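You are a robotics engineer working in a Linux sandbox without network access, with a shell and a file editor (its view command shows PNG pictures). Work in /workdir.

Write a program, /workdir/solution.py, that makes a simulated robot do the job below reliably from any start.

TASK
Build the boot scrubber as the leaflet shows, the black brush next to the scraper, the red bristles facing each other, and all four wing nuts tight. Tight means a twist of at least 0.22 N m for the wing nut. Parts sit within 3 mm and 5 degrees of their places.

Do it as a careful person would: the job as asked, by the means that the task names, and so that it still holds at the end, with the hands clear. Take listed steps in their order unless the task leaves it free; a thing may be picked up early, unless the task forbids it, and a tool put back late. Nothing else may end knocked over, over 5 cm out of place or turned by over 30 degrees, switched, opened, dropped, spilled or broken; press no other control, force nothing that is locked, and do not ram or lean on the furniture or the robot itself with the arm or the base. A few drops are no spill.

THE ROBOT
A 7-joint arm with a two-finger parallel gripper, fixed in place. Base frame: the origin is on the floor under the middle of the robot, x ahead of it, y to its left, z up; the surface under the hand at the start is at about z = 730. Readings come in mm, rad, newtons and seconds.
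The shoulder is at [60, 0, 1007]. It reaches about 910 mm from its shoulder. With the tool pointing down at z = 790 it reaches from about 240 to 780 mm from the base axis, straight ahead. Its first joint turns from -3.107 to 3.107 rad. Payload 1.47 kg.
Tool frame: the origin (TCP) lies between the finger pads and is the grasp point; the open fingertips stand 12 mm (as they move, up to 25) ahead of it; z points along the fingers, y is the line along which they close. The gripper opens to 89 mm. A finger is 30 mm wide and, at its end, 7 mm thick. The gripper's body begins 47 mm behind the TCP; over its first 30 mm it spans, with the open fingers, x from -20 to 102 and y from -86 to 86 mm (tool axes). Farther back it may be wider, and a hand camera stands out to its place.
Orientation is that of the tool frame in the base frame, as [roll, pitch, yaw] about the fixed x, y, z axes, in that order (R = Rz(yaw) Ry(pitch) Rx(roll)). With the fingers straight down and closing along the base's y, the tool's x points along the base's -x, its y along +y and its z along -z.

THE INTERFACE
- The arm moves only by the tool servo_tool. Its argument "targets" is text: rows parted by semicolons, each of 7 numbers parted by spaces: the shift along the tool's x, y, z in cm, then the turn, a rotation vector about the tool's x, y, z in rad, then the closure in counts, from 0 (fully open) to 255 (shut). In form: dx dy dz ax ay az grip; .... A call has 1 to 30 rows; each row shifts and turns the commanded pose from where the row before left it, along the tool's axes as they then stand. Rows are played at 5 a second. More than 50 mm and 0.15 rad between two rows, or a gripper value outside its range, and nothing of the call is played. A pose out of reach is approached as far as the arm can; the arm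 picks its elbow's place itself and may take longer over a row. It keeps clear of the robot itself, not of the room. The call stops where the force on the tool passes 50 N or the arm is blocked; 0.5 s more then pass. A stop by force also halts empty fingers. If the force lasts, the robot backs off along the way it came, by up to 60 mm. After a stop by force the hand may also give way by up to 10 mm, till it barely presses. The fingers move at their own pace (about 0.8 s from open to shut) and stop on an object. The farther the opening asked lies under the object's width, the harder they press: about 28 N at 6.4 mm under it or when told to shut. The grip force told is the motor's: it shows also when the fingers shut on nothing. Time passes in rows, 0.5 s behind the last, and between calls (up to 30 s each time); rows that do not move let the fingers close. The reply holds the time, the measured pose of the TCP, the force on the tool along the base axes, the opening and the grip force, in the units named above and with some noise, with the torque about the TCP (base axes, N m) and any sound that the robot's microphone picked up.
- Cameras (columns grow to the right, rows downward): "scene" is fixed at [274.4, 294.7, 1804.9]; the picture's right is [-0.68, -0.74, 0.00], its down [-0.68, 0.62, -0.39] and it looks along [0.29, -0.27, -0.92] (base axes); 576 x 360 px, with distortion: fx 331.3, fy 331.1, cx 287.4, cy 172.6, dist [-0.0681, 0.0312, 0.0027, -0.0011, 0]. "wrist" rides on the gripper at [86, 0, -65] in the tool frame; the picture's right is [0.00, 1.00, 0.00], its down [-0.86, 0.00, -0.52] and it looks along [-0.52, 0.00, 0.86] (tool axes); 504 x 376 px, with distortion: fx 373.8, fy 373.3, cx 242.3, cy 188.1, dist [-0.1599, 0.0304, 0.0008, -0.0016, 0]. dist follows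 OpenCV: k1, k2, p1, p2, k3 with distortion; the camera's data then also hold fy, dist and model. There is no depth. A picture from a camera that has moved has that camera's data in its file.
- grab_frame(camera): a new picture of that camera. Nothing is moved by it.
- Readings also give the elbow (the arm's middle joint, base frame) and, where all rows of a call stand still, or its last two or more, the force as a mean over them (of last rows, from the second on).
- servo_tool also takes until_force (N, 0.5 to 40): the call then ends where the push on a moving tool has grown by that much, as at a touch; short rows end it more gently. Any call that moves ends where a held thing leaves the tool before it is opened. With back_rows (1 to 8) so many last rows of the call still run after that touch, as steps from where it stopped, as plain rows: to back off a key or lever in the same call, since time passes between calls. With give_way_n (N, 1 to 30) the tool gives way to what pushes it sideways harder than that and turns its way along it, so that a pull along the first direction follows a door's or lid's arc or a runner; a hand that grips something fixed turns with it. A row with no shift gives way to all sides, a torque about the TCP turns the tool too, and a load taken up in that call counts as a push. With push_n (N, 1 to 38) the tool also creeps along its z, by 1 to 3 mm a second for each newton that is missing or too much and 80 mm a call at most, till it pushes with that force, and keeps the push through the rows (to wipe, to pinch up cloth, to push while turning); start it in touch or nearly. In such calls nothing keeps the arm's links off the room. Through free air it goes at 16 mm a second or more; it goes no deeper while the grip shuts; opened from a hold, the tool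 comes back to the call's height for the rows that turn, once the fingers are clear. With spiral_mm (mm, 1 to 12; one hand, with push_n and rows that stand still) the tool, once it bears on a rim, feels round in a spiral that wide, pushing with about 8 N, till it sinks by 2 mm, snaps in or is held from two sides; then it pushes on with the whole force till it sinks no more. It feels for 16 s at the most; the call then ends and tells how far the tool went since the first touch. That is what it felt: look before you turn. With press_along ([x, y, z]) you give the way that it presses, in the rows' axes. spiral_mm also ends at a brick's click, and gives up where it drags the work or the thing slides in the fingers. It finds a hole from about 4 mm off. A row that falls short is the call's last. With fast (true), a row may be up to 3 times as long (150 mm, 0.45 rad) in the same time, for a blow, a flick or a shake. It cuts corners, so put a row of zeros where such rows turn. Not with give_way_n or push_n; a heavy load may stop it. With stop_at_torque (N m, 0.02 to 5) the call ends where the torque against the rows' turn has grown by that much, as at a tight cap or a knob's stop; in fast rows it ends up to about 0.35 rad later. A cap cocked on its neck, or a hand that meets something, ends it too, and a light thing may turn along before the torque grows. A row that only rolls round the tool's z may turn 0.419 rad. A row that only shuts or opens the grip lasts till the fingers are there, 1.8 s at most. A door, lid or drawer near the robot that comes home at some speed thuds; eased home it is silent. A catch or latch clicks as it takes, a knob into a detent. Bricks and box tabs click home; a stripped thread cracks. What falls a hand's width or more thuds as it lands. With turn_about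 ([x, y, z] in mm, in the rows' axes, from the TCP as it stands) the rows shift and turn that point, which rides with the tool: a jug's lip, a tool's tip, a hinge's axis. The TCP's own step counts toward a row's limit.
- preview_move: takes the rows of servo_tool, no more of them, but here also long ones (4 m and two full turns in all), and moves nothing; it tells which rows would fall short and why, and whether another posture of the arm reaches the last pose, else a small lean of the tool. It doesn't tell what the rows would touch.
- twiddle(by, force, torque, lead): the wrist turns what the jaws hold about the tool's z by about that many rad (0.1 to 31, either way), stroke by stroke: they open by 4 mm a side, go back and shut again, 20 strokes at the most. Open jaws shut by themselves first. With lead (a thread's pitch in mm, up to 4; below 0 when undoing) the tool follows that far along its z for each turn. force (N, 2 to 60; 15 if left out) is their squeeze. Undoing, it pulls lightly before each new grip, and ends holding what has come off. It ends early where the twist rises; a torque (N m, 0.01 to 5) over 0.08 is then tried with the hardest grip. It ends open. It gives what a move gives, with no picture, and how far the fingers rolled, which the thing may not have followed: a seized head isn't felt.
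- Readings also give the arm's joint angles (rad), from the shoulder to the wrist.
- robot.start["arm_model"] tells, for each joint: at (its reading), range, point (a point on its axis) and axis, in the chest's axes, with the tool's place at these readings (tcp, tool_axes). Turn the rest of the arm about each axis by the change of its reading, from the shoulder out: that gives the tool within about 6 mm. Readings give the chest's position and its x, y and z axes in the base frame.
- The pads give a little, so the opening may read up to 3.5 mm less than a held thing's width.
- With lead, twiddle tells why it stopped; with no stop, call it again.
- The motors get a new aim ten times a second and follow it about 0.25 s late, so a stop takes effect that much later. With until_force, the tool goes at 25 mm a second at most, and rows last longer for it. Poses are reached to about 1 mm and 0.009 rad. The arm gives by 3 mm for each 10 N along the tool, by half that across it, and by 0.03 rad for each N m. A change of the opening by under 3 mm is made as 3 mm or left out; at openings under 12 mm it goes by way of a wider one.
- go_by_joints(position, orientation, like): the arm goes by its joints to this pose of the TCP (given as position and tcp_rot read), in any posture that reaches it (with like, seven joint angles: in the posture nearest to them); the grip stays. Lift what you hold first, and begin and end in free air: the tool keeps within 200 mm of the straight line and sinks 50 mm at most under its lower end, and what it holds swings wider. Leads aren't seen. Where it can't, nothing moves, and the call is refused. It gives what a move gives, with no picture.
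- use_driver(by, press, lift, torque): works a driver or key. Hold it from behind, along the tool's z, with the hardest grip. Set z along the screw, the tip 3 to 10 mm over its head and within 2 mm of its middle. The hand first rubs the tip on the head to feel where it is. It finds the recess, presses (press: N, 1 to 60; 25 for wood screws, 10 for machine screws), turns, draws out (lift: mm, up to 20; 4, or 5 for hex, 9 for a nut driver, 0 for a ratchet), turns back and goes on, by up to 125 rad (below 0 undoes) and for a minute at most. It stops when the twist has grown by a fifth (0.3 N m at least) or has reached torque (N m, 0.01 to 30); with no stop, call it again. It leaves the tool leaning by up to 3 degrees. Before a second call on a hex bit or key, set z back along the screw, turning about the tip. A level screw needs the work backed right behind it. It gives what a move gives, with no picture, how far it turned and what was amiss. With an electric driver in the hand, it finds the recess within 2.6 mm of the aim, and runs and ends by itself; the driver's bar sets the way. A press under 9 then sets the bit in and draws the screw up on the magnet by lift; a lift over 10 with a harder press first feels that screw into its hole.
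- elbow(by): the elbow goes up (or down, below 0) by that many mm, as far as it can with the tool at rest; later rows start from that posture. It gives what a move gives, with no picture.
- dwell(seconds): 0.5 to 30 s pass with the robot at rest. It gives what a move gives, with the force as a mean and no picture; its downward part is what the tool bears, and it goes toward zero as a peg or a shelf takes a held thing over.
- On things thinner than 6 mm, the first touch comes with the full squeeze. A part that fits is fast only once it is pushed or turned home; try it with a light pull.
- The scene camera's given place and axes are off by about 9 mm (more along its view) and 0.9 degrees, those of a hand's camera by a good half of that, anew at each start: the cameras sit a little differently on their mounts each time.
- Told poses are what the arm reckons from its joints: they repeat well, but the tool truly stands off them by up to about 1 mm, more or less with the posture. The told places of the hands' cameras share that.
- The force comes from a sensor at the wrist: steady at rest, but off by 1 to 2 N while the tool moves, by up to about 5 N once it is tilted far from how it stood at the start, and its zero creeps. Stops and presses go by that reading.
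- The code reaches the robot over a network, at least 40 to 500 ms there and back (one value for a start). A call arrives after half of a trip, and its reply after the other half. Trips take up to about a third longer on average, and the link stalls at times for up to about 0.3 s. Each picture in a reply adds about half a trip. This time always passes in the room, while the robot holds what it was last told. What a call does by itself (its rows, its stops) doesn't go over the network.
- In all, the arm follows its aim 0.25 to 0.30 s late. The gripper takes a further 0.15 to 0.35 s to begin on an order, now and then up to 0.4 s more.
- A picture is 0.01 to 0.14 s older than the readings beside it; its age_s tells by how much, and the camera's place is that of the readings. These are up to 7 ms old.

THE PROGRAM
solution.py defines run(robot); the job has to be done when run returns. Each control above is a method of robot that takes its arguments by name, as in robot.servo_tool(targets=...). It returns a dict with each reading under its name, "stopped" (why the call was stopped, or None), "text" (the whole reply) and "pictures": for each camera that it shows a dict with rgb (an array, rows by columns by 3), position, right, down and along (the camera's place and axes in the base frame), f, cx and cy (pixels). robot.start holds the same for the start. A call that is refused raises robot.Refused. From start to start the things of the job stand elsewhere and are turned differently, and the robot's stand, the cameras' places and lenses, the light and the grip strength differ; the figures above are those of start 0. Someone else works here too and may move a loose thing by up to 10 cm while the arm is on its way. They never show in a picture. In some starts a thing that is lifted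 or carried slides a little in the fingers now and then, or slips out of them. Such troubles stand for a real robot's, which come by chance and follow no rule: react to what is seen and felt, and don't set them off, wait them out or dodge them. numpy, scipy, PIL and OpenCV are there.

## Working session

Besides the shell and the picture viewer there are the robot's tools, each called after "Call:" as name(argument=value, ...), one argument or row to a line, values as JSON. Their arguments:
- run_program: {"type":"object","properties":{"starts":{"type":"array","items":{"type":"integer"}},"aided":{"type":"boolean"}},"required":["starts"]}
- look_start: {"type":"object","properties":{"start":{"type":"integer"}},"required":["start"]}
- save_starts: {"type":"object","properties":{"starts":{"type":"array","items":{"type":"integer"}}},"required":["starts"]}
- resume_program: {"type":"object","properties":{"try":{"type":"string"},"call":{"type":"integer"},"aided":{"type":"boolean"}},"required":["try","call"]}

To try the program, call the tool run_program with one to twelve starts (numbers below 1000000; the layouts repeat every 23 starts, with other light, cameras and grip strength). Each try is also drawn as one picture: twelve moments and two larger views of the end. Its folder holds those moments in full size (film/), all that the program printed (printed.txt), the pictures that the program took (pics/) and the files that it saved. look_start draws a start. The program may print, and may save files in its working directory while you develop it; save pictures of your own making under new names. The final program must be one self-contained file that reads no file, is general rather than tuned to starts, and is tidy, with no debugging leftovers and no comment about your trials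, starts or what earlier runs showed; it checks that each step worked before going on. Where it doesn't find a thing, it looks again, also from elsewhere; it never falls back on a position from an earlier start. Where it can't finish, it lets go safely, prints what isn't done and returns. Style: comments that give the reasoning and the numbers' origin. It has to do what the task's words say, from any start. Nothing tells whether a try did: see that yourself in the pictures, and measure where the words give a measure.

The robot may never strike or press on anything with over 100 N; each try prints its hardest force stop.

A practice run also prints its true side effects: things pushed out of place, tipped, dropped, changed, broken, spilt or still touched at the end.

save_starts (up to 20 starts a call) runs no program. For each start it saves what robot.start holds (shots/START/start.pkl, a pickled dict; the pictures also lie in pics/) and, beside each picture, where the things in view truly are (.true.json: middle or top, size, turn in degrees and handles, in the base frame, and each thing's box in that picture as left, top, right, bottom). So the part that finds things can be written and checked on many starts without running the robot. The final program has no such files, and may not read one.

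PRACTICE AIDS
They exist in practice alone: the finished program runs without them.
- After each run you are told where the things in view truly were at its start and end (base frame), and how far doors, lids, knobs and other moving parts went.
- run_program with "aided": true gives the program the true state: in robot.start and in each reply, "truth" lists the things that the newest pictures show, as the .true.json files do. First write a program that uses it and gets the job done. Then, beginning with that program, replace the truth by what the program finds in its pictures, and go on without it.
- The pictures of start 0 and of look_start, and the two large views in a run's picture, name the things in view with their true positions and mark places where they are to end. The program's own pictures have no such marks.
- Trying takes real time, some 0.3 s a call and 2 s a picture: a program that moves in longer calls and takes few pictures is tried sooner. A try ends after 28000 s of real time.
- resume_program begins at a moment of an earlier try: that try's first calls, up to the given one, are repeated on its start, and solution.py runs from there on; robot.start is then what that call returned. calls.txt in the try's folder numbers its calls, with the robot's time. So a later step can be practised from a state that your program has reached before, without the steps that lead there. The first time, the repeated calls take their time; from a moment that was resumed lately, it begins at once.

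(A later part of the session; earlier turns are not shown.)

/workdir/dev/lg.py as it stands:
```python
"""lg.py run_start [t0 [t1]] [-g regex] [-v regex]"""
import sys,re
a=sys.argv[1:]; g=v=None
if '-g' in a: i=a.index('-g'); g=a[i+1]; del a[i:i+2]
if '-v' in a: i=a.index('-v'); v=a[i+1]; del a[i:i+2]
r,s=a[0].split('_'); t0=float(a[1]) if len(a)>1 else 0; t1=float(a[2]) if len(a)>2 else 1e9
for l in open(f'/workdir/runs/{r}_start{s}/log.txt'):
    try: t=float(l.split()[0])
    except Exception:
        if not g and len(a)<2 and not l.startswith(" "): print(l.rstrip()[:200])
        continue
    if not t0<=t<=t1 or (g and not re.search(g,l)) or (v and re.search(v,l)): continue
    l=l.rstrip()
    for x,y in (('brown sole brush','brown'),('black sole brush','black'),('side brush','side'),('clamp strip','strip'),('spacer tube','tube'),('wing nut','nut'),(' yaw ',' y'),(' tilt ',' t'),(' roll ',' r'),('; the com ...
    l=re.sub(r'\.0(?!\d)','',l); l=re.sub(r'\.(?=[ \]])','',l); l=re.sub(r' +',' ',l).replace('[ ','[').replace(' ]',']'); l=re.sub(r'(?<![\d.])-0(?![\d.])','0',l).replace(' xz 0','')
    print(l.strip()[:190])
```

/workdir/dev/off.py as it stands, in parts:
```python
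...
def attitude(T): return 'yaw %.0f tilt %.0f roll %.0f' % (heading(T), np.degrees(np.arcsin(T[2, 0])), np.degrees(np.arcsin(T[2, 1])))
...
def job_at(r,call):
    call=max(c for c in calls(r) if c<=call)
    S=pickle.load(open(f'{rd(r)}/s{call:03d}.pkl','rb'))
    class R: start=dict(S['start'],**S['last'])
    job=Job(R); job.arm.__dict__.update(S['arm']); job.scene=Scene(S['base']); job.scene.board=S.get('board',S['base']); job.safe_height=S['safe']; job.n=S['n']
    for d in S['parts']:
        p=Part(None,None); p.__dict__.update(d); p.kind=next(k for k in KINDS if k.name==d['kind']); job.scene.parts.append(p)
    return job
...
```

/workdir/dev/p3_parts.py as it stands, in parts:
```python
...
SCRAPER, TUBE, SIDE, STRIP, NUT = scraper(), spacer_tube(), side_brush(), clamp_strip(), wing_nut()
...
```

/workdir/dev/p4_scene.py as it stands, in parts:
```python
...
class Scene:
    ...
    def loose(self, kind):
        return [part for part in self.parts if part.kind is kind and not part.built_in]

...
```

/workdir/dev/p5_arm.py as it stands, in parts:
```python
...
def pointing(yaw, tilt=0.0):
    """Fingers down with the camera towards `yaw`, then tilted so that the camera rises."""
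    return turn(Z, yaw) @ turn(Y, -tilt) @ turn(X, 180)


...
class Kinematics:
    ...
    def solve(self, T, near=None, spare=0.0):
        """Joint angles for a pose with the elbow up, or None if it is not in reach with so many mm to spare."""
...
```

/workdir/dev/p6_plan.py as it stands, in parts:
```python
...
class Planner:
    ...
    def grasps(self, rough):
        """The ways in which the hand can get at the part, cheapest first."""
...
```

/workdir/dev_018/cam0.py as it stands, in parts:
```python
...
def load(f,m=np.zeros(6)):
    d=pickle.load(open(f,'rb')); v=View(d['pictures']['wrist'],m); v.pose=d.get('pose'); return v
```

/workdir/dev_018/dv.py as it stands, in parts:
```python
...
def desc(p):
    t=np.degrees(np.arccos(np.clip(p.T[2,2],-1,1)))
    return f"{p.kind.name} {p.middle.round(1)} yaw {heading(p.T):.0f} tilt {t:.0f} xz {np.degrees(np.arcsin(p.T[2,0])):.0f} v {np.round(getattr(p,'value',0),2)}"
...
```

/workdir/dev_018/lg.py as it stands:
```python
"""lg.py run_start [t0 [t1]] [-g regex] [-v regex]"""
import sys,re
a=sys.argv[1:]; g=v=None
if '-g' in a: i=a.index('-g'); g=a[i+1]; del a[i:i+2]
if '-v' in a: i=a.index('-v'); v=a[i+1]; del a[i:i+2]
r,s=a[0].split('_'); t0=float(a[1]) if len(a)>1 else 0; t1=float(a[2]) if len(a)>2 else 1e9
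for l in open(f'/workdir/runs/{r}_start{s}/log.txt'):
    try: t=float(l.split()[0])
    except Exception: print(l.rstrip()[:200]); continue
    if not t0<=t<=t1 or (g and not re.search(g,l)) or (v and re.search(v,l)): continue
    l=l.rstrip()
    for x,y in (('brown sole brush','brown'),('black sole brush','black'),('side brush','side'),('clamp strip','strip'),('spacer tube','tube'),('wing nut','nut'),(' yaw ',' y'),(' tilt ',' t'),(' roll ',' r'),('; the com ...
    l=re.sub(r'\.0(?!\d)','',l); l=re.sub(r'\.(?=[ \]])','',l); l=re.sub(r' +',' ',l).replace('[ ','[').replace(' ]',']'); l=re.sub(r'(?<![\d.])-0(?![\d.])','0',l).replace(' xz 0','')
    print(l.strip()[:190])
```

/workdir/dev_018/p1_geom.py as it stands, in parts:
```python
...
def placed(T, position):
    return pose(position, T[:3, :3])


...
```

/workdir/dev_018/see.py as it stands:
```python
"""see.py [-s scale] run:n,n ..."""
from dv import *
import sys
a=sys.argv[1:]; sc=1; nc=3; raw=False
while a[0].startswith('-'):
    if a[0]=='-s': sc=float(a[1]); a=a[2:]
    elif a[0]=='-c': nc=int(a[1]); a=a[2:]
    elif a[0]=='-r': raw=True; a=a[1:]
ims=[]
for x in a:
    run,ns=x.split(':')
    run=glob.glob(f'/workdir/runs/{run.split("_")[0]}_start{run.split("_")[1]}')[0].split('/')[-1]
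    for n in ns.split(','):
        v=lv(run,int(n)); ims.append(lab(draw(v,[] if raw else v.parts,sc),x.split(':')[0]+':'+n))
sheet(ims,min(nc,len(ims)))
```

View /workdir/pics/t.png

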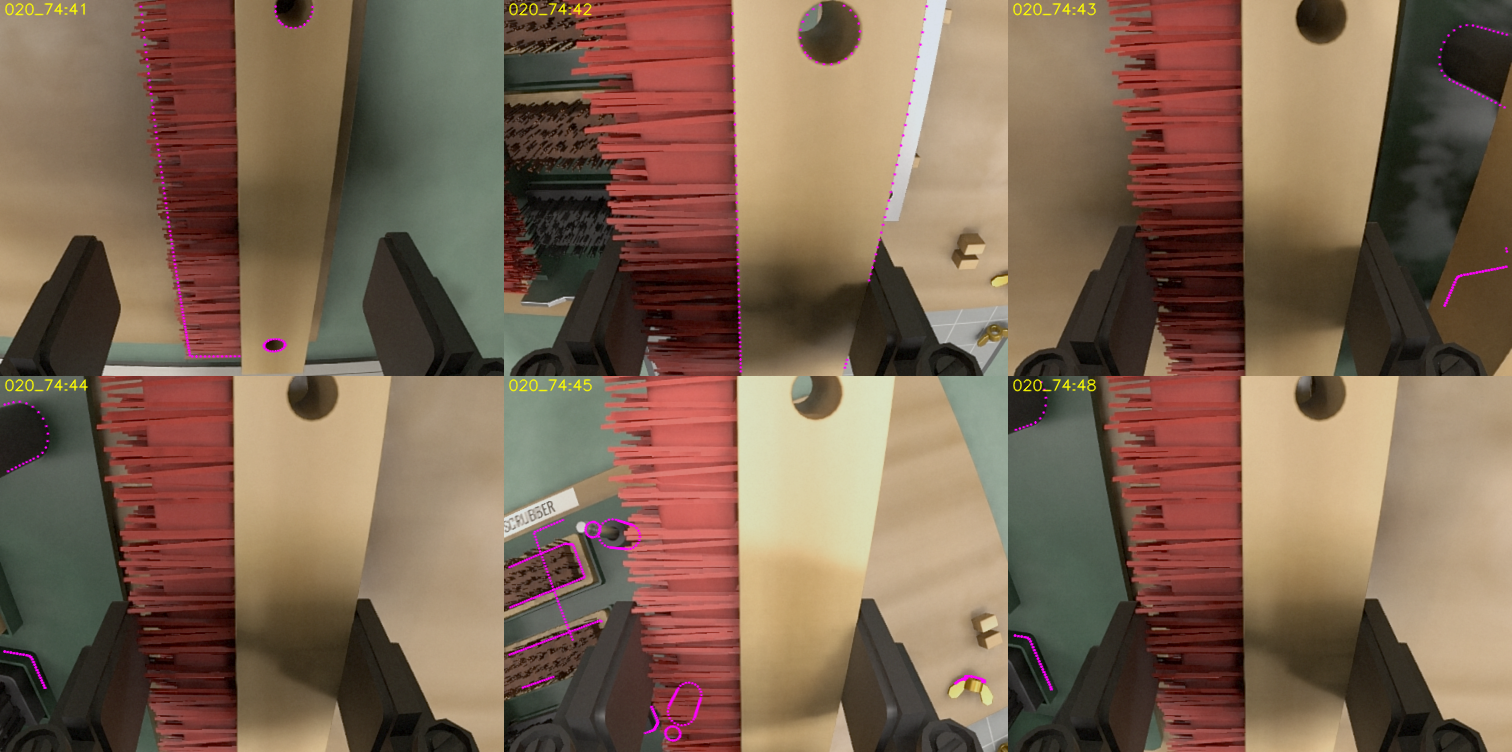

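```bash
cd /workdir/dev; python3 - <<'EOF'
import pickle,glob,numpy as np
for f in sorted(glob.glob('/workdir/shots/*/start.pkl'),key=lambda f:int(f.split('/')[-2])):
    s=pickle.load(open(f,'rb')); print(f.split('/')[-2],s['position'],np.round(s['joint angles'],2).tolist(),s['elbow'])
print(s['arm_model']['range'])
EOF
for f in /workdir/runs/0{18,19,20}*/trace.txt; do echo $f $(head -1 $f | cut -c1-40); done | grep -v go_by
```

```text
0 [461.2, -269.0, 1001.0] [-0.56, 0.02, -0.03, 1.92, 0.0, 1.2, 2.55] [110.2, -33.0, 1299.0]
1 [377.8, -359.7, 1089.6] [-0.83, 0.01, -0.01, 1.68, 0.0, 1.45, 2.29] [95.9, -41.0, 1300.0]
2 [448.2, 290.1, 1036.3] [0.6, 0.02, 0.04, 1.82, -0.0, 1.3, -2.5] [107.2, 34.1, 1298.9]
3 [448.5, 115.3, 995.7] [1.67, -0.68, -1.11, 2.16, -0.61, 1.37, -2.33] [123.8, -161.0, 1249.1]
4 [398.2, -355.8, 1041.4] [-1.03, 0.04, 0.23, 1.78, -0.01, 1.32, 2.34] [102.0, -47.8, 1298.0]
5 [457.6, -71.4, 1080.9] [-1.68, -0.77, 1.02, 1.93, 0.64, 1.65, 2.39] [124.9, 176.8, 1236.9]
6 [413.0, -338.5, 1051.0] [-0.84, 0.03, 0.08, 1.76, -0.0, 1.35, 2.38] [103.9, -43.1, 1298.0]
7 [382.5, 303.6, 1081.8] [0.74, -0.12, 0.02, 1.85, 0.0, 1.42, -2.39] [72.0, 12.0, 1304.3]
8 [412.1, 340.5, 1048.3] [0.74, 0.03, 0.03, 1.77, -0.0, 1.34, -2.37] [105.1, 43.0, 1297.9]
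9 [434.9, -158.2, 1052.7] [-0.76, -0.26, 0.32, 2.05, 0.08, 1.34, 2.67] [52.0, 30.9, 1303.1]
10 [455.1, -87.4, 1014.3] [-1.71, -0.83, 1.1, 2.11, 0.72, 1.51, 2.3] [134.1, 191.0, 1222.2]
11 [418.4, -241.2, 1076.5] [-0.63, -0.16, 0.04, 1.9, 0.0, 1.4, 2.54] [65.0, -0.9, 1304.9]
12 [373.1, 176.4, 1086.8] [1.06, -0.45, -0.42, 2.09, -0.18, 1.47, -2.45] [38.2, -84.0, 1292.2]
13 [288.5, -440.5, 1018.2] [-1.07, 0.06, -0.02, 1.82, 0.0, 1.26, 2.05] [92.9, -62.2, 1295.8]
14 [414.8, -336.0, 1025.6] [-1.23, 0.04, 0.48, 1.83, -0.02, 1.28, 2.4] [102.0, -47.1, 1298.1]
15 [369.7, -189.0, 1074.2] [-0.62, -0.39, 0.06, 2.12, 0.02, 1.41, 2.57] [10.1, 40.1, 1298.1]
16 [458.5, -64.2, 1013.8] [-1.68, -0.87, 1.1, 2.1, 0.75, 1.54, 2.34] [129.1, 201.0, 1215.0]
17 [324.4, 154.1, 1082.3] [1.04, -0.64, -0.35, 2.23, -0.21, 1.52, -2.38] [7.1, -125.0, 1272.0]
18 [458.4, 274.0, 988.4] [0.44, 0.03, 0.17, 1.94, -0.01, 1.17, -2.53] [112.0, 34.0, 1298.1]
19 [294.4, -368.2, 1064.6] [-1.0, -0.14, -0.0, 1.92, 0.0, 1.37, 2.14] [65.1, -7.7, 1305.3]
20 [425.3, 10.1, 1021.9] [1.37, -0.86, -0.96, 2.21, -0.67, 1.53, -2.49] [62.1, -207.2, 1221.1]
21 [403.2, 125.5, 1033.4] [1.25, -0.55, -0.72, 2.21, -0.36, 1.37, -2.46] [56.1, -123.1, 1277.9]
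22 [248.0, -370.2, 1087.5] [-1.1, -0.21, 0.0, 1.92, 0.0, 1.43, 2.04] [55.0, 9.9, 1303.9]
23 [418.5, -197.3, 1026.3] [-0.71, -0.24, 0.18, 2.12, 0.04, 1.26, 2.6] [52.0, 18.9, 1304.1]
24 [422.2, -193.2, 1077.5] [-0.75, -0.24, 0.22, 1.97, 0.05, 1.41, 2.6] [54.1, 22.0, 1304.1]
25 [397.3, 237.4, 1060.3] [0.87, -0.23, -0.23, 2.01, -0.05, 1.36, -2.48] [57.1, -22.0, 1303.9]
46 [315.2, -358.6, 1062.9] [-0.95, -0.14, -0.0, 1.92, 0.0, 1.36, 2.19] [67.0, -9.9, 1304.1]
47 [398.0, -242.4, 1044.5] [-0.7, -0.22, 0.07, 2.04, 0.02, 1.31, 2.5] [53.9, 10.1, 1303.9]
[[-3.05433, 3.05433], [-2.02458, 2.05949], [-3.05433, 3.05433], [-0.05236, 3.15905], [-3.05433, 3.05433], [-1.65806, 3.10669], [-3.05433, 3.05433]]
/workdir/runs/020_start89/trace.txt 1 1.0 servo_tool 1 {} [461.2, -40.0, 982
```

```bash
cd /workdir/dev; python3 lg.py 020_77 1140 1195 | cut -c1-170; cat > t2.py <<'EOF'
from off import *
job=job_at('020_77',690)
p=job.scene.loose(NUT)[0]; print(desc(p))
P=Planner(job.scene,job.kinematics,p,job.arm.target)
import p_dummy
EOF
cat > t2.py <<'EOF'
from off import *
import dv
job=job_at('020_77',690)
p=job.scene.loose(NUT)[0]; print(desc(p))
P=Planner(job.scene,job.kinematics,p,job.arm.target)
print(len(P.grasps(False)),len(P.grasps(True)))
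dv.MOST_FOLDED=3.5
for g in P.grasps(False)[:4]: print(attitude(g.tool),g.cost,job.kinematics.solve(g.tool))
for x in (240,270,300,330,360):
  for tilt in (0,-10,-20,10,20): print(x,tilt,job.kinematics.solve(placed(pointing(0,tilt),(x,0,760))))
EOF
python3 t2.py; python3 see.py -s 1 -c 3 020_77:$(python3 lg.py 020_77 1170 1215 -g seen | awk '{print $3}' | head -3 | paste -sd,)
```

```text
1141.9 grip 25.6 off [0.3 -0.1 0.3] f [0.7 -1.4 -0.5]
1144.4 in hand 96 [0.4 0 -0.2] [116 0.93] w 25.6 nut [446.5 -17.8 868.7] y88 t91 xz -17 | [448 -18 868] y93 t90
1149.7 put down dz -0.51 True
1152.7 fetch nut [446 -18.6 738.2] y88 t91 xz -17 call 612
1154.4 seen 97 nut [446.9 -19.2 742.1] y83 t123 xz 17 [0.9 0.9] | [447 -19 738] y93 t90
1159.7 seen 98 nut [445.8 -18.5 738.1] y-87 t91 xz 17 [0.94 0.98] | [447 -19 738] y93 t90
1161.7 plan stage y3 t0 r0 w 37.89 49.89 cost 30 grounded -> [445.4 -15.8 732.8] y-77 t76 r0
1167.3 grip 38 off [0.6 -0.1 -1.4] f [0 -0.8 2.6]
1169.5 SOUND ['heard: thud']
1172.2 TROUBLE a move was stopped (the held thing left the tool)
1176.7 found nut [311 -94.8 739] y122 t88 xz -17 0.97 | [313 -95 738] y122 t90
1176.7 fetch nut [311 -94.8 739] y122 t88 xz -17 call 627
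1178.4 seen 100 nut [311.1 -95 738.7] y122 t90 xz -17 [0.93 0.93] | [313 -95 738] y122 t90
1178.4 TROUBLE the hand cannot get at it
1178.4 fetch nut [311.1 -95 738.7] y122 t90 xz -17 call 629
1189.6 seen 102 nut [310.7 -95.1 738.2] y122 t90 xz -18 [0.92 0.92] | [313 -95 738] y122 t90
1189.6 TROUBLE the hand cannot get at it
1189.6 fetch nut [310.7 -95.1 738.2] y122 t90 xz -18 call 633
wing nut [310.6 -94.9 738.2] yaw 123 tilt 91 xz -17 v [0.92 0.91]
0 0
yaw -147 tilt 0 roll 0 30.0 [-0.38 -0.13 -0.    2.97  0.    0.3   2.2 ]
yaw 33 tilt 0 roll 0 30.0 [-0.32 -0.1  -0.    2.93  0.    0.3  -0.89]
yaw -147 tilt 0 roll 0 34.5 [-0.35 -0.11 -0.    2.95  0.    0.3   2.22]
yaw 33 tilt 0 roll 0 34.5 [-0.35 -0.11 -0.    2.95  0.    0.3  -0.92]
240 0 None
240 -10 None
240 -20 [-0.   -0.21 -0.    2.96 -0.    0.74 -0.  ]
240 10 None
240 20 None
270 0 None
270 -10 [-0.   -0.26 -0.    3.01 -0.    0.56 -0.  ]
270 -20 [-0.   -0.11 -0.    2.86 -0.    0.74 -0.  ]
270 10 None
270 20 None
300 0 [-0.   -0.26 -0.    3.06  0.    0.34 -0.  ]
300 -10 [-0.   -0.15 -0.    2.91 -0.    0.56 -0.  ]
300 -20 [-0.   -0.02 -0.    2.76 -0.    0.76 -0.  ]
300 10 None
300 20 None
330 0 [-0.   -0.15 -0.    2.96  0.    0.33 -0.  ]
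330 -10 [-0.   -0.06 -0.    2.81 -0.    0.57 -0.  ]
330 -20 [-0.    0.06 -0.    2.65 -0.    0.78 -0.  ]
330 10 None
330 20 None
360 0 [-0.   -0.06 -0.    2.85  0.    0.35 -0.  ]
360 -10 [-0.    0.02 -0.    2.7  -0.    0.59 -0.  ]
360 -20 [-0.    0.14 -0.    2.55 -0.    0.81 -0.  ]
360 10 [-0.   -0.09 -0.    2.99  0.    0.07 -0.  ]
360 20 None
```

View /workdir/runs/020_start77/film.png

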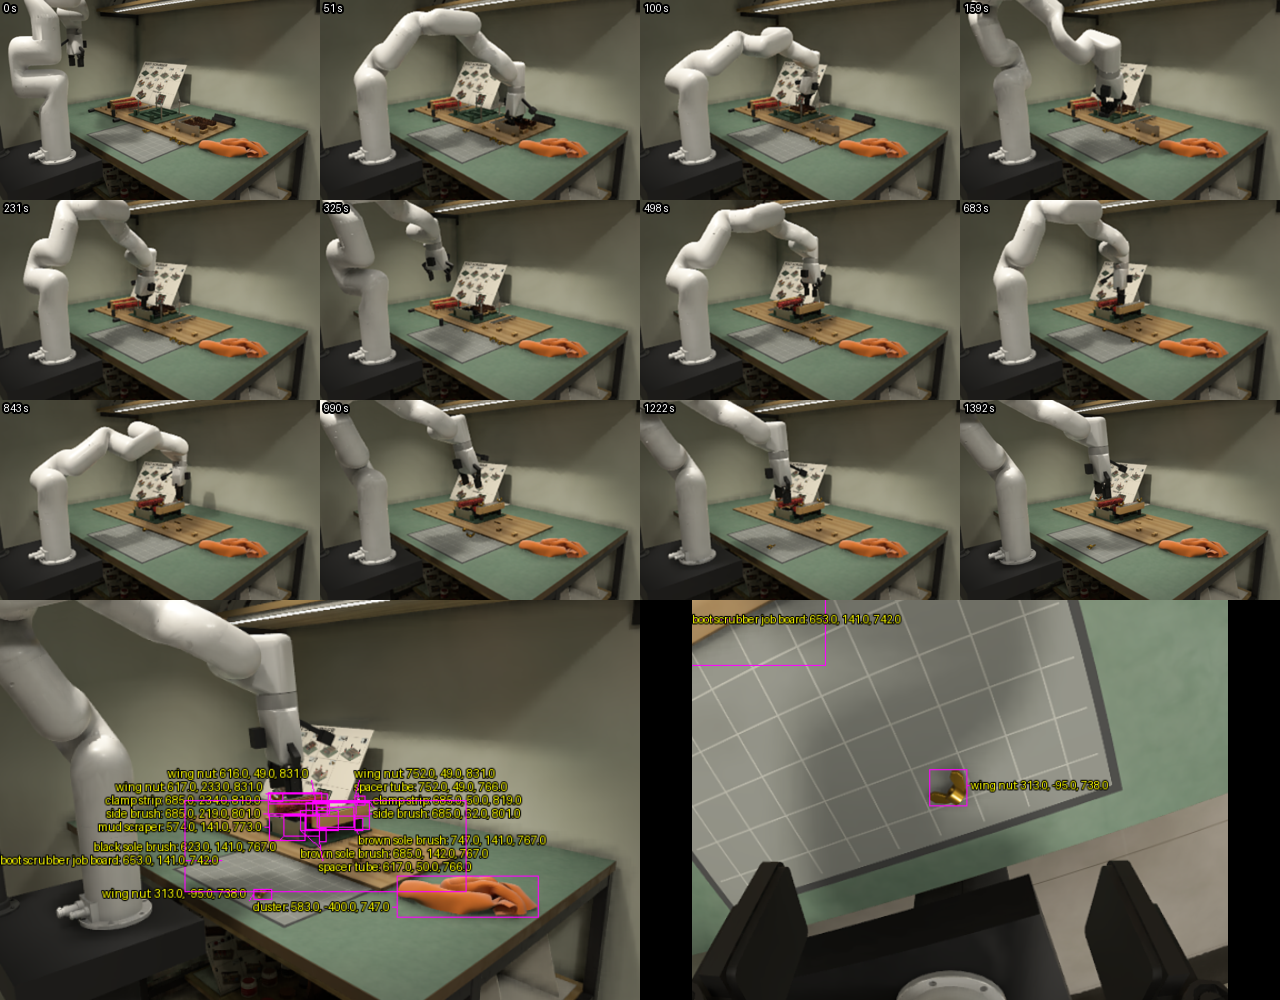

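```bash
cd /workdir/dev; wc -l p*.py; cat p1_geom.py p2_*.py
```

```text
   133 p1_geom.py
   206 p2_view.py
   183 p3_parts.py
   360 p4_scene.py
   184 p5_arm.py
   366 p6_plan.py
   585 p7_job.py
  2017 total
import itertools
from collections import namedtuple

import cv2
import numpy as np
from scipy.optimize import least_squares  #DEV
from scipy.optimize import linprog
from scipy.spatial import ConvexHull
from scipy.spatial.transform import Rotation

# ----------------------------------------------------------------------------------------
# Poses (4 x 4, millimetres) and convex solids
# ----------------------------------------------------------------------------------------
X, Y, Z = np.eye(3)


def unit(v):
    return v / np.maximum(np.linalg.norm(v, axis=-1, keepdims=True), 1e-12)


def pose(position=(0, 0, 0), rotation=np.eye(3)):
    T = np.eye(4)
    T[:3, :3], T[:3, 3] = rotation, position
    return T


def shift(x=0.0, y=0.0, z=0.0):
    return pose((x, y, z))


def placed(T, position):
    return pose(position, T[:3, :3])


def rotation_of(vector):
    return cv2.Rodrigues(np.array(vector, float))[0]


def vector_of(rotation):
    return Rotation.from_matrix(rotation).as_rotvec()


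def turn(axis, degrees):
    return pose(rotation=rotation_of(axis * np.radians(degrees)))


def inverse(T):
    return pose(-T[:3, :3].T @ T[:3, 3], T[:3, :3].T)


def carry(T, points):
    return np.asarray(points, float) @ T[:3, :3].T + T[:3, 3]


def nudged(T, step):
    """T moved by step = (shift, rotation vector), both in its own axes."""
    return T @ pose(step[:3], rotation_of(step[3:]))


def step_between(A, B):
    D = inverse(A) @ B
    return np.r_[D[:3, 3], vector_of(D[:3, :3])]


def swing(a, b):
    """The shortest rotation vector that turns direction a into direction b."""
    axis = np.cross(a, b)
    return unit(axis) * np.arctan2(np.linalg.norm(axis), a @ b)


def degrees_between(a, b):
    return np.degrees(np.arccos(np.clip(unit(a) @ unit(b), -1, 1)))


def heading(T):
    return np.degrees(np.arctan2(T[1, 0], T[0, 0]))


class Solid:
    """A convex body, with points strung along its edges for outlines and clearances."""

    def __init__(self, corners, spacing=2.0):
        hull = ConvexHull(np.array(corners, float))
        self.corners, self.middle = hull.points, hull.points.mean(0)
        self.radius = np.linalg.norm(self.corners - self.middle, axis=1).max()
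        self.planes = np.unique(hull.equations.round(6), axis=0)
        samples = []
        for face, (triangle, neighbours) in enumerate(zip(hull.simplices, hull.neighbors)):
            for k, other in enumerate(neighbours):
                if other > face and hull.equations[face, :3] @ hull.equations[other, :3] < 0.9999:
                    a, b = np.delete(triangle, k)
                    count = max(1, round(np.linalg.norm(hull.points[a] - hull.points[b]) / spacing))
                    samples += [(a, b, face, other, (i + 0.5) / count) for i in range(count)]
        samples = np.array(samples)
        a, b, left, right = samples[:, :4].astype(int).T
        self.ends = a, b, samples[:, 4:]  #DEV
        self.points = hull.points[a] + samples[:, 4:] * (hull.points[b] - hull.points[a])
        self.tangents = unit(hull.points[b] - hull.points[a])
        self.faces = hull.equations[left], hull.equations[right]

    def on_outline(self, eye):
        left, right = (face[:, :3] @ eye + face[:, 3] > 0 for face in self.faces)
        return left != right

    def entry(self, eye, points):
        """Where the rays from the eye enter the body (1 = at the point; inf = they miss)."""
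        slope = (points - eye) @ self.planes[:, :3].T
        t = -(self.planes[:, :3] @ eye + self.planes[:, 3]) / np.where(abs(slope) < 1e-9, 1e-9, slope)
        near, far = np.where(slope < 0, t, 0).max(1), np.where(slope >= 0, t, np.inf).min(1)
        return np.where(near < far, near, np.inf)

    def gap(self, points):
        """A lower bound of each point's distance from the body; negative inside."""
        return (points @ self.planes[:, :3].T + self.planes[:, 3]).max(1)


def box(xs, ys, zs, spacing=2.0):
    return Solid(list(itertools.product(xs, ys, zs)), spacing)


def ring(radius, z, x=0.0, y=0.0, sides=24):
    angles = np.arange(sides) * 2 * np.pi / sides
    return [(x + radius * np.cos(a), y + radius * np.sin(a), z) for a in angles]


def cylinder(radius, zs, x=0.0, y=0.0, sides=24, spacing=2.0):
    return Solid([p for z in zs for p in ring(radius, z, x, y, sides)], spacing)


def plate(outline_xz, thickness, spacing=2.0):
    return Solid([(x, s * thickness / 2, z) for x, z in outline_xz for s in (-1, 1)], spacing)


# ----------------------------------------------------------------------------------------
# Pictures of the hand camera, and fitting outlines to them
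# ----------------------------------------------------------------------------------------
# The camera's stated place on the gripper; its true place is measured in every run.
STATED_MOUNT = pose((86, 0, -65), unit(np.array([[0, 1, 0], [-0.8568, 0, -0.5157], [-0.5157, 0, 0.8568]])).T)


def ramp(value, zero, one):
    return np.clip((value - zero) / (one - zero), 0, 1)


class View:
    def __init__(self, picture, opening, mount, balance):
        u, _, vt = np.linalg.svd(np.array([picture["right"], picture["down"], picture["along"]]).T)
        self.tool = pose(picture["position"], u @ vt) @ inverse(STATED_MOUNT)
        self.opening, self.mount = opening, mount
        self.load = []    # the bodies of a part that is in the fingers
        self.raw = picture["rgb"].astype(np.float32)
        self.size = np.array(self.raw.shape[1::-1])
        self.focal = np.array([picture["f"], picture.get("fy", picture["f"])])
        self.centre = np.array([picture["cx"], picture["cy"]])
        self.lens = np.array(picture.get("dist", np.zeros(5)), float)
        self.set_balance(balance)

    def set_balance(self, balance):
        """Scores from 0 to 1 for each material, once the board has its usual colour."""
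        self.rgb = self.raw * np.float32(balance)
        r, g, b = cv2.split(cv2.GaussianBlur(self.rgb, (0, 0), 0.7) + 3)
        light = (r + g + b) / 3
        glint = ramp(self.raw[..., 0], 200, 230) * ramp(g / r, 0.87, 0.92) * ramp(b / g, 0.96, 0.88)
        black = np.maximum(ramp(light, 110, 75) * ramp(g / r, 1.13, 1.06) * ramp(b / r, 0.74, 0.86),
                           ramp(light, 62, 44) * ramp(g / r, 1.32, 1.22) * ramp(g / r, 0.70, 0.77))
        brass = np.maximum(ramp(b / g, 0.60, 0.44) * ramp(g / r, 0.56, 0.64), glint * ramp(g / r, 1.08, 1.04))
        self.score = {
            "green": ramp(g / r, 0.88, 1.04),
            "dark": ramp(light, 85, 45),
            # The grey mat in shadow is nearly black too, so this score goes on rising with darkness.
            "black": black * (1 + 1.2 * np.log(np.clip(80 / light, 1, 2.6))),
            "brass": brass,
            # Thin brass edges blur into the grey mat or a shiny strip; against those, being yellowish is enough.
            "yellow": brass + np.maximum(brass, ramp(b / g, 0.90, 0.72)),
            "red": ramp(g / r, 0.52, 0.42) * ramp(b / g, 0.60, 0.72),
            "brown": ramp(g / r, 0.79, 0.73) * ramp(g / r, 0.48, 0.56) * ramp(b / g, 0.58, 0.68) * ramp(r, 150, 120),
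            "wood": ramp(g / r, 0.98, 0.90) * ramp(g / r, 0.62, 0.72) * ramp(light, 35, 60),
            "steel": ramp(b / r, 0.72, 0.90) * ramp(g / r, 1.12, 1.05),
            "shade": -np.log(light),
        }

    @property
    def camera(self):
        return self.tool @ self.mount

    @property
    def eye(self):
        return self.camera[:3, 3]

    def project(self, points):
        q = carry(inverse(self.camera), points)
        n = q[..., :2] / np.maximum(q[..., 2:], 1.0)
        x, y = n[..., 0], n[..., 1]
        r2 = np.minimum(x * x + y * y, 2.0)
        k1, k2, p1, p2, k3 = self.lens
        bent = n * (1 + r2 * (k1 + r2 * (k2 + r2 * k3)))[..., None]
        bent += np.stack([2 * p1 * x * y + p2 * (r2 + 2 * x * x), p1 * (r2 + 2 * y * y) + 2 * p2 * x * y], -1)
        return bent * self.focal + self.centre

    def rays(self, pixels):
        n = (np.array(pixels, float).reshape(-1, 1, 2) - self.centre) / self.focal
        n = cv2.undistortPointsIter(n, np.eye(3), self.lens, None, None, (cv2.TERM_CRITERIA_COUNT, 20, 0))
        return np.c_[n[:, 0], np.ones(len(n))] @ self.camera[:3, :3].T

    def at_height(self, pixels, z):
        rays = self.rays(pixels)
        return self.eye + rays * (z - self.eye[2]) / rays[:, 2:]

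    def pixel_size(self, points):
        return np.linalg.norm(points - self.eye, axis=-1) / self.focal[0]

    def within(self, pixels, margin=2):
        return ((pixels >= margin) & (pixels <= self.size - 1 - margin)).all(-1)

    @staticmethod
    def sample(image, pixels):
        pixels = np.float32(pixels)
        return cv2.remap(image, pixels[..., 0], pixels[..., 1], cv2.INTER_LINEAR, borderMode=cv2.BORDER_REPLICATE)


def in_the_way(view, middle, radius, bodies):
    """Those (solid, pose) bodies that may hide some of the ball round `middle`."""
    sight, distance = unit(middle - view.eye), np.linalg.norm(middle - view.eye)
    near = []
    for solid, T in bodies:
        to_body = carry(T, solid.middle) - view.eye
        along = np.clip(to_body @ sight, 0, distance)
        if np.linalg.norm(to_body - along * sight) < solid.radius + radius * min(1, (along + solid.radius) / distance):
            near.append((solid, T))
    return near


def hidden(view, points, bodies, before=0.999):
    """Which points have one of the (solid, pose) bodies in their line of sight."""
    result = np.zeros(len(points), bool)
    for solid, T in bodies:
        back = inverse(T)
        result |= solid.entry(carry(back, view.eye), carry(back, points)) < before
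    return result


def outline(view, feature, T, blockers=()):
    """The visible outline of a feature at pose T: points in its frame, outward normals in the picture."""
    eye, own = carry(inverse(T), view.eye), [(s, T) for s in feature.solids + feature.masks]
    found = []
    for k, solid in enumerate(feature.solids):
        rim = solid.on_outline(eye)
        points, tangents = solid.points[rim], solid.tangents[rim]
        out = unit(np.cross(tangents, points - eye))
        out *= np.sign((out * (points - solid.middle)).sum(1))[:, None]
        pixels = view.project(carry(T, points))
        normals = unit(view.project(carry(T, points + 0.1 * tangents)) - pixels)[:, ::-1] * (1, -1)
        out *= 2.5 * view.pixel_size(carry(T, points))[:, None]
        beside = carry(T, points + out)
        normals *= np.sign((normals * (view.project(beside) - pixels)).sum(1))[:, None]
        keep = view.within(pixels, 4) & ~hidden(view, beside, own[:k] + own[k + 1:], np.inf)
        keep &= ~hidden(view, beside, blockers, 1.0) & ~hidden(view, carry(T, points - out), blockers)
        found.append((points[keep], normals[keep]))
    return [np.concatenate(column) for column in zip(*found)]


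def find_edges(view, material, pixels, normals, reach):
    """Along each normal, the pixel where the material ends, and by how much its score drops."""
    steps = np.arange(-reach - 2, reach + 2.25, 0.5)
    profile = view.sample(view.score[material], pixels[:, None] + steps[:, None] * normals[:, None])
    drop = (profile[:, :-8] + profile[:, 2:-6] - profile[:, 6:-2] - profile[:, 8:]) / 2
    steps = steps[4:-4]
    best = (drop * (1 - 0.5 * (steps / reach) ** 2)).argmax(1)
    offset = steps[best]
    # The scores saturate, so the edge is refined to where the two sides' colours mix by half.
    near = np.arange(-2.5, 2.75, 0.5)
    for _ in range(2):
        colours = view.sample(view.rgb, pixels[:, None] + (offset[:, None] + near)[..., None] * normals[:, None])
        inner, outer = colours[:, :2].mean(1, keepdims=True), colours[:, -2:].mean(1, keepdims=True)
        share = ((colours - outer) * (inner - outer)).sum(2) / (((inner - outer) ** 2).sum(2) + 1e-3)
        offset = offset + np.clip((np.clip(share, 0, 1).mean(1) - 0.5) * 5.5, -1, 1)
    edges = pixels + offset[:, None] * normals
    return edges, drop[np.arange(len(best)), best] * view.within(edges, 3)


class Edges:
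    """The edges in a picture that lie within `reach` mm of a feature's outline."""

    def __init__(self, view, feature, T, blockers, reach):
        self.view = view
        self.points, self.normals = outline(view, feature, T, blockers)
        self.pixels, self.noise = np.zeros((0, 2)), 1.0
        if len(self.points):
            size = np.median(view.pixel_size(carry(T, self.points)))
            reach = np.clip(max(reach, 2 * feature.roughness) / size, 2, 40)
            pixels, drop = find_edges(view, feature.material, view.project(carry(T, self.points)), self.normals, reach)
            clear = drop > 0.35
            self.points, self.normals, self.pixels = self.points[clear], self.normals[clear], pixels[clear]
            self.noise = reach / 4

    def misfit(self, T):
        return ((self.view.project(carry(T, self.points)) - self.pixels) * self.normals).sum(1) / self.noise


def robust_steps(misfit, x, spread, rounds=3):
    """Gauss-Newton with Cauchy weights, and a prior of the given spread round x = 0."""
    for _ in range(rounds):
        r = misfit(x)
        J = np.stack([(misfit(x + d) - r) * 1e3 for d in np.diag(spread * 1e-3)], 1)
        weight = 0.25 / (1 + r * r)    # neighbouring edge points err together, so each counts a quarter
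        x = x - spread * np.linalg.solve(J.T @ (J * weight[:, None]) + np.eye(len(x)), J.T @ (weight * r) + x / spread)
    return x


def fit(features, T, views, blockers, spread, frame, reaches):
    """Move pose T till the outlines lie on the pictures' edges; spread is (mm x 3, degrees x 3) in `frame`."""
    inside, spread = inverse(frame) @ T, np.r_[spread[:3], np.radians(spread[3:])]
    step = np.zeros(6)
    for reach in reaches:
        edges = [Edges(view, feature, nudged(frame, step) @ inside, near, reach)
                 for view, near in zip(views, blockers) for feature in features]

        def misfit(x):
            moved = nudged(frame, x) @ inside
            return np.concatenate([e.misfit(moved) for e in edges])

        step = robust_steps(misfit, step, spread)
    return nudged(frame, step) @ inside


def contrast(features, T, views, blockers):
    """How well pose T explains the pictures (1 = the material ends all along the outline), and mm of outline seen."""
    drops = []
    for view, near in zip(views, blockers):
        for feature in features:
            points, normals = outline(view, feature, T, near)
            if len(points):
                points = carry(T, points)
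                across = normals * (1.5 + (0.4 + 1.5 * feature.roughness) / view.pixel_size(points))[:, None]
                inner, outer = view.sample(view.score[feature.material], view.project(points) + np.stack([-across, across]))
                drops += list(np.clip(inner - outer, 0, 1))
    return float(np.mean(drops)) if drops else 0.0, 2.0 * len(drops)
```

```bash
cd /workdir/dev; cat p3_*.py
```

```text
# ----------------------------------------------------------------------------------------
# The kit. Sizes were measured in close pictures of the hand camera.
# ----------------------------------------------------------------------------------------
# An outline to look for: the union of `solids`, save where `masks` lie before or behind it.
# Bristles are ragged by `roughness` mm.
Feature = namedtuple("Feature", "material solids masks roughness", defaults=([], 0.0))

# The base's frame has its origin in the middle of the plate's top, x away from the scraper.
BOARD_TOP, TABLE_TOP, STUD_TOP, RIM_TOP, POST_TOP = -7.0, -18.0, 87.0, 10.0, 30.0
BOARD_X, BOARD_Y = (-180.0, 140.0), (-390.0, 390.0)
POCKETS_X, SLOT_X = (-50.0, 12.0, 74.0), -98.0
STUDS_X, STUDS_Y = (80.0, -56.0), (92.0, -92.0)
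STUDS = [(x, y) for x in STUDS_X for y in STUDS_Y]
BRUSH_SEAT, STRIP_SEAT, NUT_SEAT = 36.0, 70.0, 73.0    # tube 36, side brush 34, strip 3
THREAD_START = 80.0    # a nut slides down its stud this far before the thread takes it
SUPPORT_TOP = BOARD_TOP + 9

PLATE = Solid([p for x in (-102.8, 102.8) for y in (-105.8, 105.8) for z in (-5, 0) for p in ring(12.5, z, x, y, 16)], 4)
PLATE_OUTLINE = Feature("green", [PLATE])
BASE_POSTS = ([cylinder(4, (0, STUD_TOP), x, y, 6, 6) for x, y in STUDS]
              + [box((-105, -91), (58 * s, 76 * s), (0, POST_TOP), 6) for s in (-1, 1)])
BASE_FLATS = [box((-115, 115), (-118, 118), (-30, 0), 8)] + [box((x - 25, x + 25), (-65, 65), (0, RIM_TOP), 8) for x in POCKETS_X]
# The board's frame is that of the base in its place on it. It has bars for the strips, blocks for the
# scraper and pegs for the tubes, and the leaflet leans back behind its left half.
BOARD_POSTS = ([box((x - 4, x + 4), (151 * s, 193 * s), (BOARD_TOP, SUPPORT_TOP), 6) for x in (-20, 69) for s in (-1, 1)]
               + [box((-111, -90), (y - 7, y + 7), (BOARD_TOP, BOARD_TOP + 13), 6) for y in (-345, -255)]
               + [cylinder(3, (BOARD_TOP, BOARD_TOP + 10), -140, y, 6, 6) for y in (186, 242, 298, 354)])
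LEAFLET = Solid([(x, y, z) for y in (90, 490) for x, z in ((140, TABLE_TOP), (400, TABLE_TOP), (400, 280), (330, 280))], 20)
BOARD_FLATS = [box(BOARD_X, BOARD_Y, (-30, BOARD_TOP), 8), LEAFLET]


def rounded_block(length, width, height, radius):
    ways = unit(np.array([w for w in itertools.product((-1, 0, 1), repeat=3) if any(w)], float))
    core = itertools.product((radius - length / 2, length / 2 - radius), (radius - width / 2, width / 2 - radius),
                             (radius, height - radius))
    return Solid([corner + radius * way for corner in core for way in ways])


def tapered(lower, upper):
    return Solid([(sx * x, sy * y, z) for x, y, z in (lower, upper) for sx in (-1, 1) for sy in (-1, 1)])


def holes(radius, z):
    return Feature("shade", [cylinder(radius, (z - 0.02, z), x, spacing=9) for x in (-68, 68)])


class Kind:
    """A sort of part. Its frame has the origin in the middle of its foot, x along it and z up as built in."""

    def __init__(self, name, count, solids, features, patch, rests, twins, in_hand=None, colour=None, ample=None):
        self.name, self.count, self.solids, self.features = name, count, solids, features
        # In the hand, bristles are too near to give a clean outline. The first feature is the one that always shows.
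        self.features_in_hand = in_hand or features
        self.colour = colour or features[0].material
        self.patch = patch    # length, width and height of the patch of that colour, which gives it away from above
        self.rests = rests    # how it may lie, seen from the foot of that patch
        self.twins = twins    # the turns that leave it looking the same
        self.corners = np.vstack([s.corners for s in solids])
        self.middle = (self.corners.min(0) + self.corners.max(0)) / 2
        self.radius = np.linalg.norm(self.corners - self.middle, axis=1).max()
        self.ample = ample or 3.5 * self.radius    # mm of outline that have to show for a fit to count in full
        self.small = self.radius < 30
        if self.small:
            grid = np.stack(np.meshgrid(*[np.arange(-21, 37, 1.2)] * 3), -1).reshape(-1, 3)
            self.filling = grid[np.min([s.gap(grid) for s in solids], 0) < 0] - self.middle


AS_IS, HALF_TURN = np.eye(4), turn(Z, 180)


def upside_down(axis, height):
    return shift(z=height) @ turn(axis, 180)


def sole_brush(black):
    block, tufts = rounded_block(120, 40, 15.5, 2), box((-53.5, 53.5), (-13.5, 13.5), (15.5, 29))
    strays = tapered((56, 17, 15.5), (61, 23, 39))
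    solids, twins = [box((-60, 60), (-20, 20), (0, 38), 4)], [AS_IS, HALF_TURN]
    if black:
        features = [Feature("black", [block], [strays]), Feature("black", [block, tapered((54, 14, 15.5), (55, 15, 31))], [], 1.5)]
        return Kind("black sole brush", 1, solids, features, (120, 42, 18), [AS_IS], twins, features[:1])
    return Kind("brown sole brush", 2, solids, [Feature("brown", [tufts], [], 1.5)], (109, 30, 24), [AS_IS], twins,
                [Feature("wood", [block], [strays])])


def scraper():
    top = [(-70, 50), (-50, 50), (-40, 44), (40, 44), (50, 50), (70, 50)]
    edge = [plate([a, b, (b[0], b[1] - 0.05), (a[0], a[1] - 0.05)], 4) for a, b in zip(top, top[1:])]
    edge.sort(key=lambda s: abs(s.middle[0]))
    return Kind("scraper", 1, [box((-70, 70), (-2, 2), (0, 47), 4)], [Feature("steel", edge)],
                (140, 5, 47), [AS_IS], [AS_IS, HALF_TURN])


def spacer_tube():
    body = cylinder(10, (0, 36))
    return Kind("spacer tube", 4, [body], [Feature("black", [body])], (22, 16, 14),
                [AS_IS] + [turn(Z, yaw) @ turn(X, 90) for yaw in range(0, 180, 12)], [AS_IS, upside_down(Y, 36)])


def side_brush():
    block, tufts = box((-92, 92), (-15, 15), (0, 34)), box((-82, 82), (15, 39.5), (4, 30))
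    features = [Feature("red", [tufts], [block], 1.5), holes(4.75, 34)]
    return Kind("side brush", 2, [box((-92, 92), (-15, 15), (0, 34), 4), box((-82, 82), (15, 42), (3, 31), 4)], features,
                (162, 25, 24), [shift(y=-27), HALF_TURN @ shift(y=-27)], [AS_IS], [features[1], Feature("wood", [block])], ample=230)


def clamp_strip():
    body = box((-90, 90), (-14, 14), (0, 3))
    return Kind("clamp strip", 2, [body], [Feature("steel", [body]), holes(5.15, 3)],
                (180, 28, 10), [shift(z=SUPPORT_TOP - BOARD_TOP), AS_IS], [AS_IS, HALF_TURN])


def wing_nut():
    wing = [(7, 1), (12.5, 4.3), (18.7, 11.7), (19.3, 17.5), (16, 20.7), (11.5, 19), (7, 10)]
    solids = [cylinder(8, (0, 9.6))] + [plate([(s * x, z) for x, z in wing], 2.8, 1.5) for s in (-1, 1)]
    # It comes to rest in many ways, so all are tried, about 22 degrees apart.
    rests = [turn(Z, yaw) @ turn(X, lean) @ turn(Z, roll) for lean in np.arange(0, 181, 22.5)
             for yaw in np.linspace(0, 360, max(1, round(16 * np.sin(np.radians(lean)))), endpoint=False)
             for roll in np.arange(0, 180, 22.5)]
    return Kind("wing nut", 4, solids, [Feature("yellow", solids), Feature("brass", solids)], (16, 10, 9), rests, [AS_IS, HALF_TURN],
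                colour="brass", ample=150)


BROWN, BLACK = sole_brush(black=False), sole_brush(black=True)
SCRAPER, TUBE, SIDE, STRIP, NUT = scraper(), spacer_tube(), side_brush(), clamp_strip(), wing_nut()
KINDS = [SIDE, BROWN, BLACK, STRIP, SCRAPER, TUBE, NUT]
WING_TIPS = [(-19.3, 0, 15), (19.3, 0, 15)]
# From how high each kind of part is guided into its seat.
ENTRY = {BROWN: RIM_TOP, BLACK: RIM_TOP, SCRAPER: POST_TOP, TUBE: STUD_TOP, SIDE: STUD_TOP, STRIP: STUD_TOP, NUT: STUD_TOP}


class Part:
    def __init__(self, kind, T):
        self.kind, self.T, self.tries = kind, T, 0
        self.built_in = self.tight = False

    @property
    def middle(self):
        return carry(self.T, self.kind.middle)

    @property
    def bodies(self):
        return [(solid, self.T) for solid in self.kind.solids]


# ----------------------------------------------------------------------------------------
# The gripper's shape, in the tool frame
# ----------------------------------------------------------------------------------------
def fingertip(opening):
    """How far the fingertips stand ahead of the TCP: they swing on links 55 mm long."""
    return 23.6 - 55 + np.sqrt(55 ** 2 - (opening / 2 - 8.9) ** 2)


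PADS = [box((-13.85, 13.85), (0, 2 * s), (-42, -0.6), 1.5) for s in (-1, 1)]
BLADES = [box((-15, 15), (2 * s, 8.05 * s), (-46, 0), 1.5) for s in (-1, 1)]
KNUCKLES = [box((-14, 14), (8 * s, 14 * s), (-46, -15), 3) for s in (-1, 1)]
LINKS = [Solid([(x, s * y, z) for x in (-20, 20) for y, z in ((0, -36), (24, -36), (0, -75), (42, -75))], 5) for s in (-1, 1)]
# The outer links' elbows stand out farthest; they were felt out against a built-in side brush.
ELBOWS = [Solid([(x, s * y, z) for x in (-13, 13) for y, z in ((20, -50), (31, -54), (50, -65), (55, -72), (55, -90), (20, -90))], 4)
          for s in (-1, 1)]
GRIPPER_BODY = [box((-20, 20), (-55, 55), (-77, -47), 10), box((20, 103), (-48, 48), (-110, -47), 10),
                box((-42, 42), (-55, 55), (-170, -77), 10)]


def finger_frames(tool, opening):
    return [tool @ shift(0, s * opening / 2, fingertip(opening)) for s in (-1, 1)]


def finger_bodies(tool, opening):
    frames = finger_frames(tool, opening)
    return [(pair[side], frames[side]) for pair in (PADS, BLADES, KNUCKLES, LINKS) for side in (0, 1)]


def skin(solid, spacing):
    """Points all over a solid's surface."""
    spans = zip(solid.corners.min(0), solid.corners.max(0))
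    grid = np.array(list(itertools.product(*[np.linspace(a, b, int((b - a) / spacing) + 2) for a, b in spans])))
    return np.vstack([solid.corners, solid.points, grid[abs(solid.gap(grid) + spacing / 2) < spacing / 2 + 0.01]])


# The front 33 mm of each finger are what the camera's place is measured by.
FINGER_FRONTS = [Feature("dark", [box((-13.85, 13.85), (0, 2 * s), (-33, -0.6)), box((-15, 15), (2 * s, 8.05 * s), (-33, 0))],
                         [box((-15, 15), (0, 8 * s), (-46, -33)), KNUCKLES[side], LINKS[side]]) for side, s in enumerate((-1, 1))]
```

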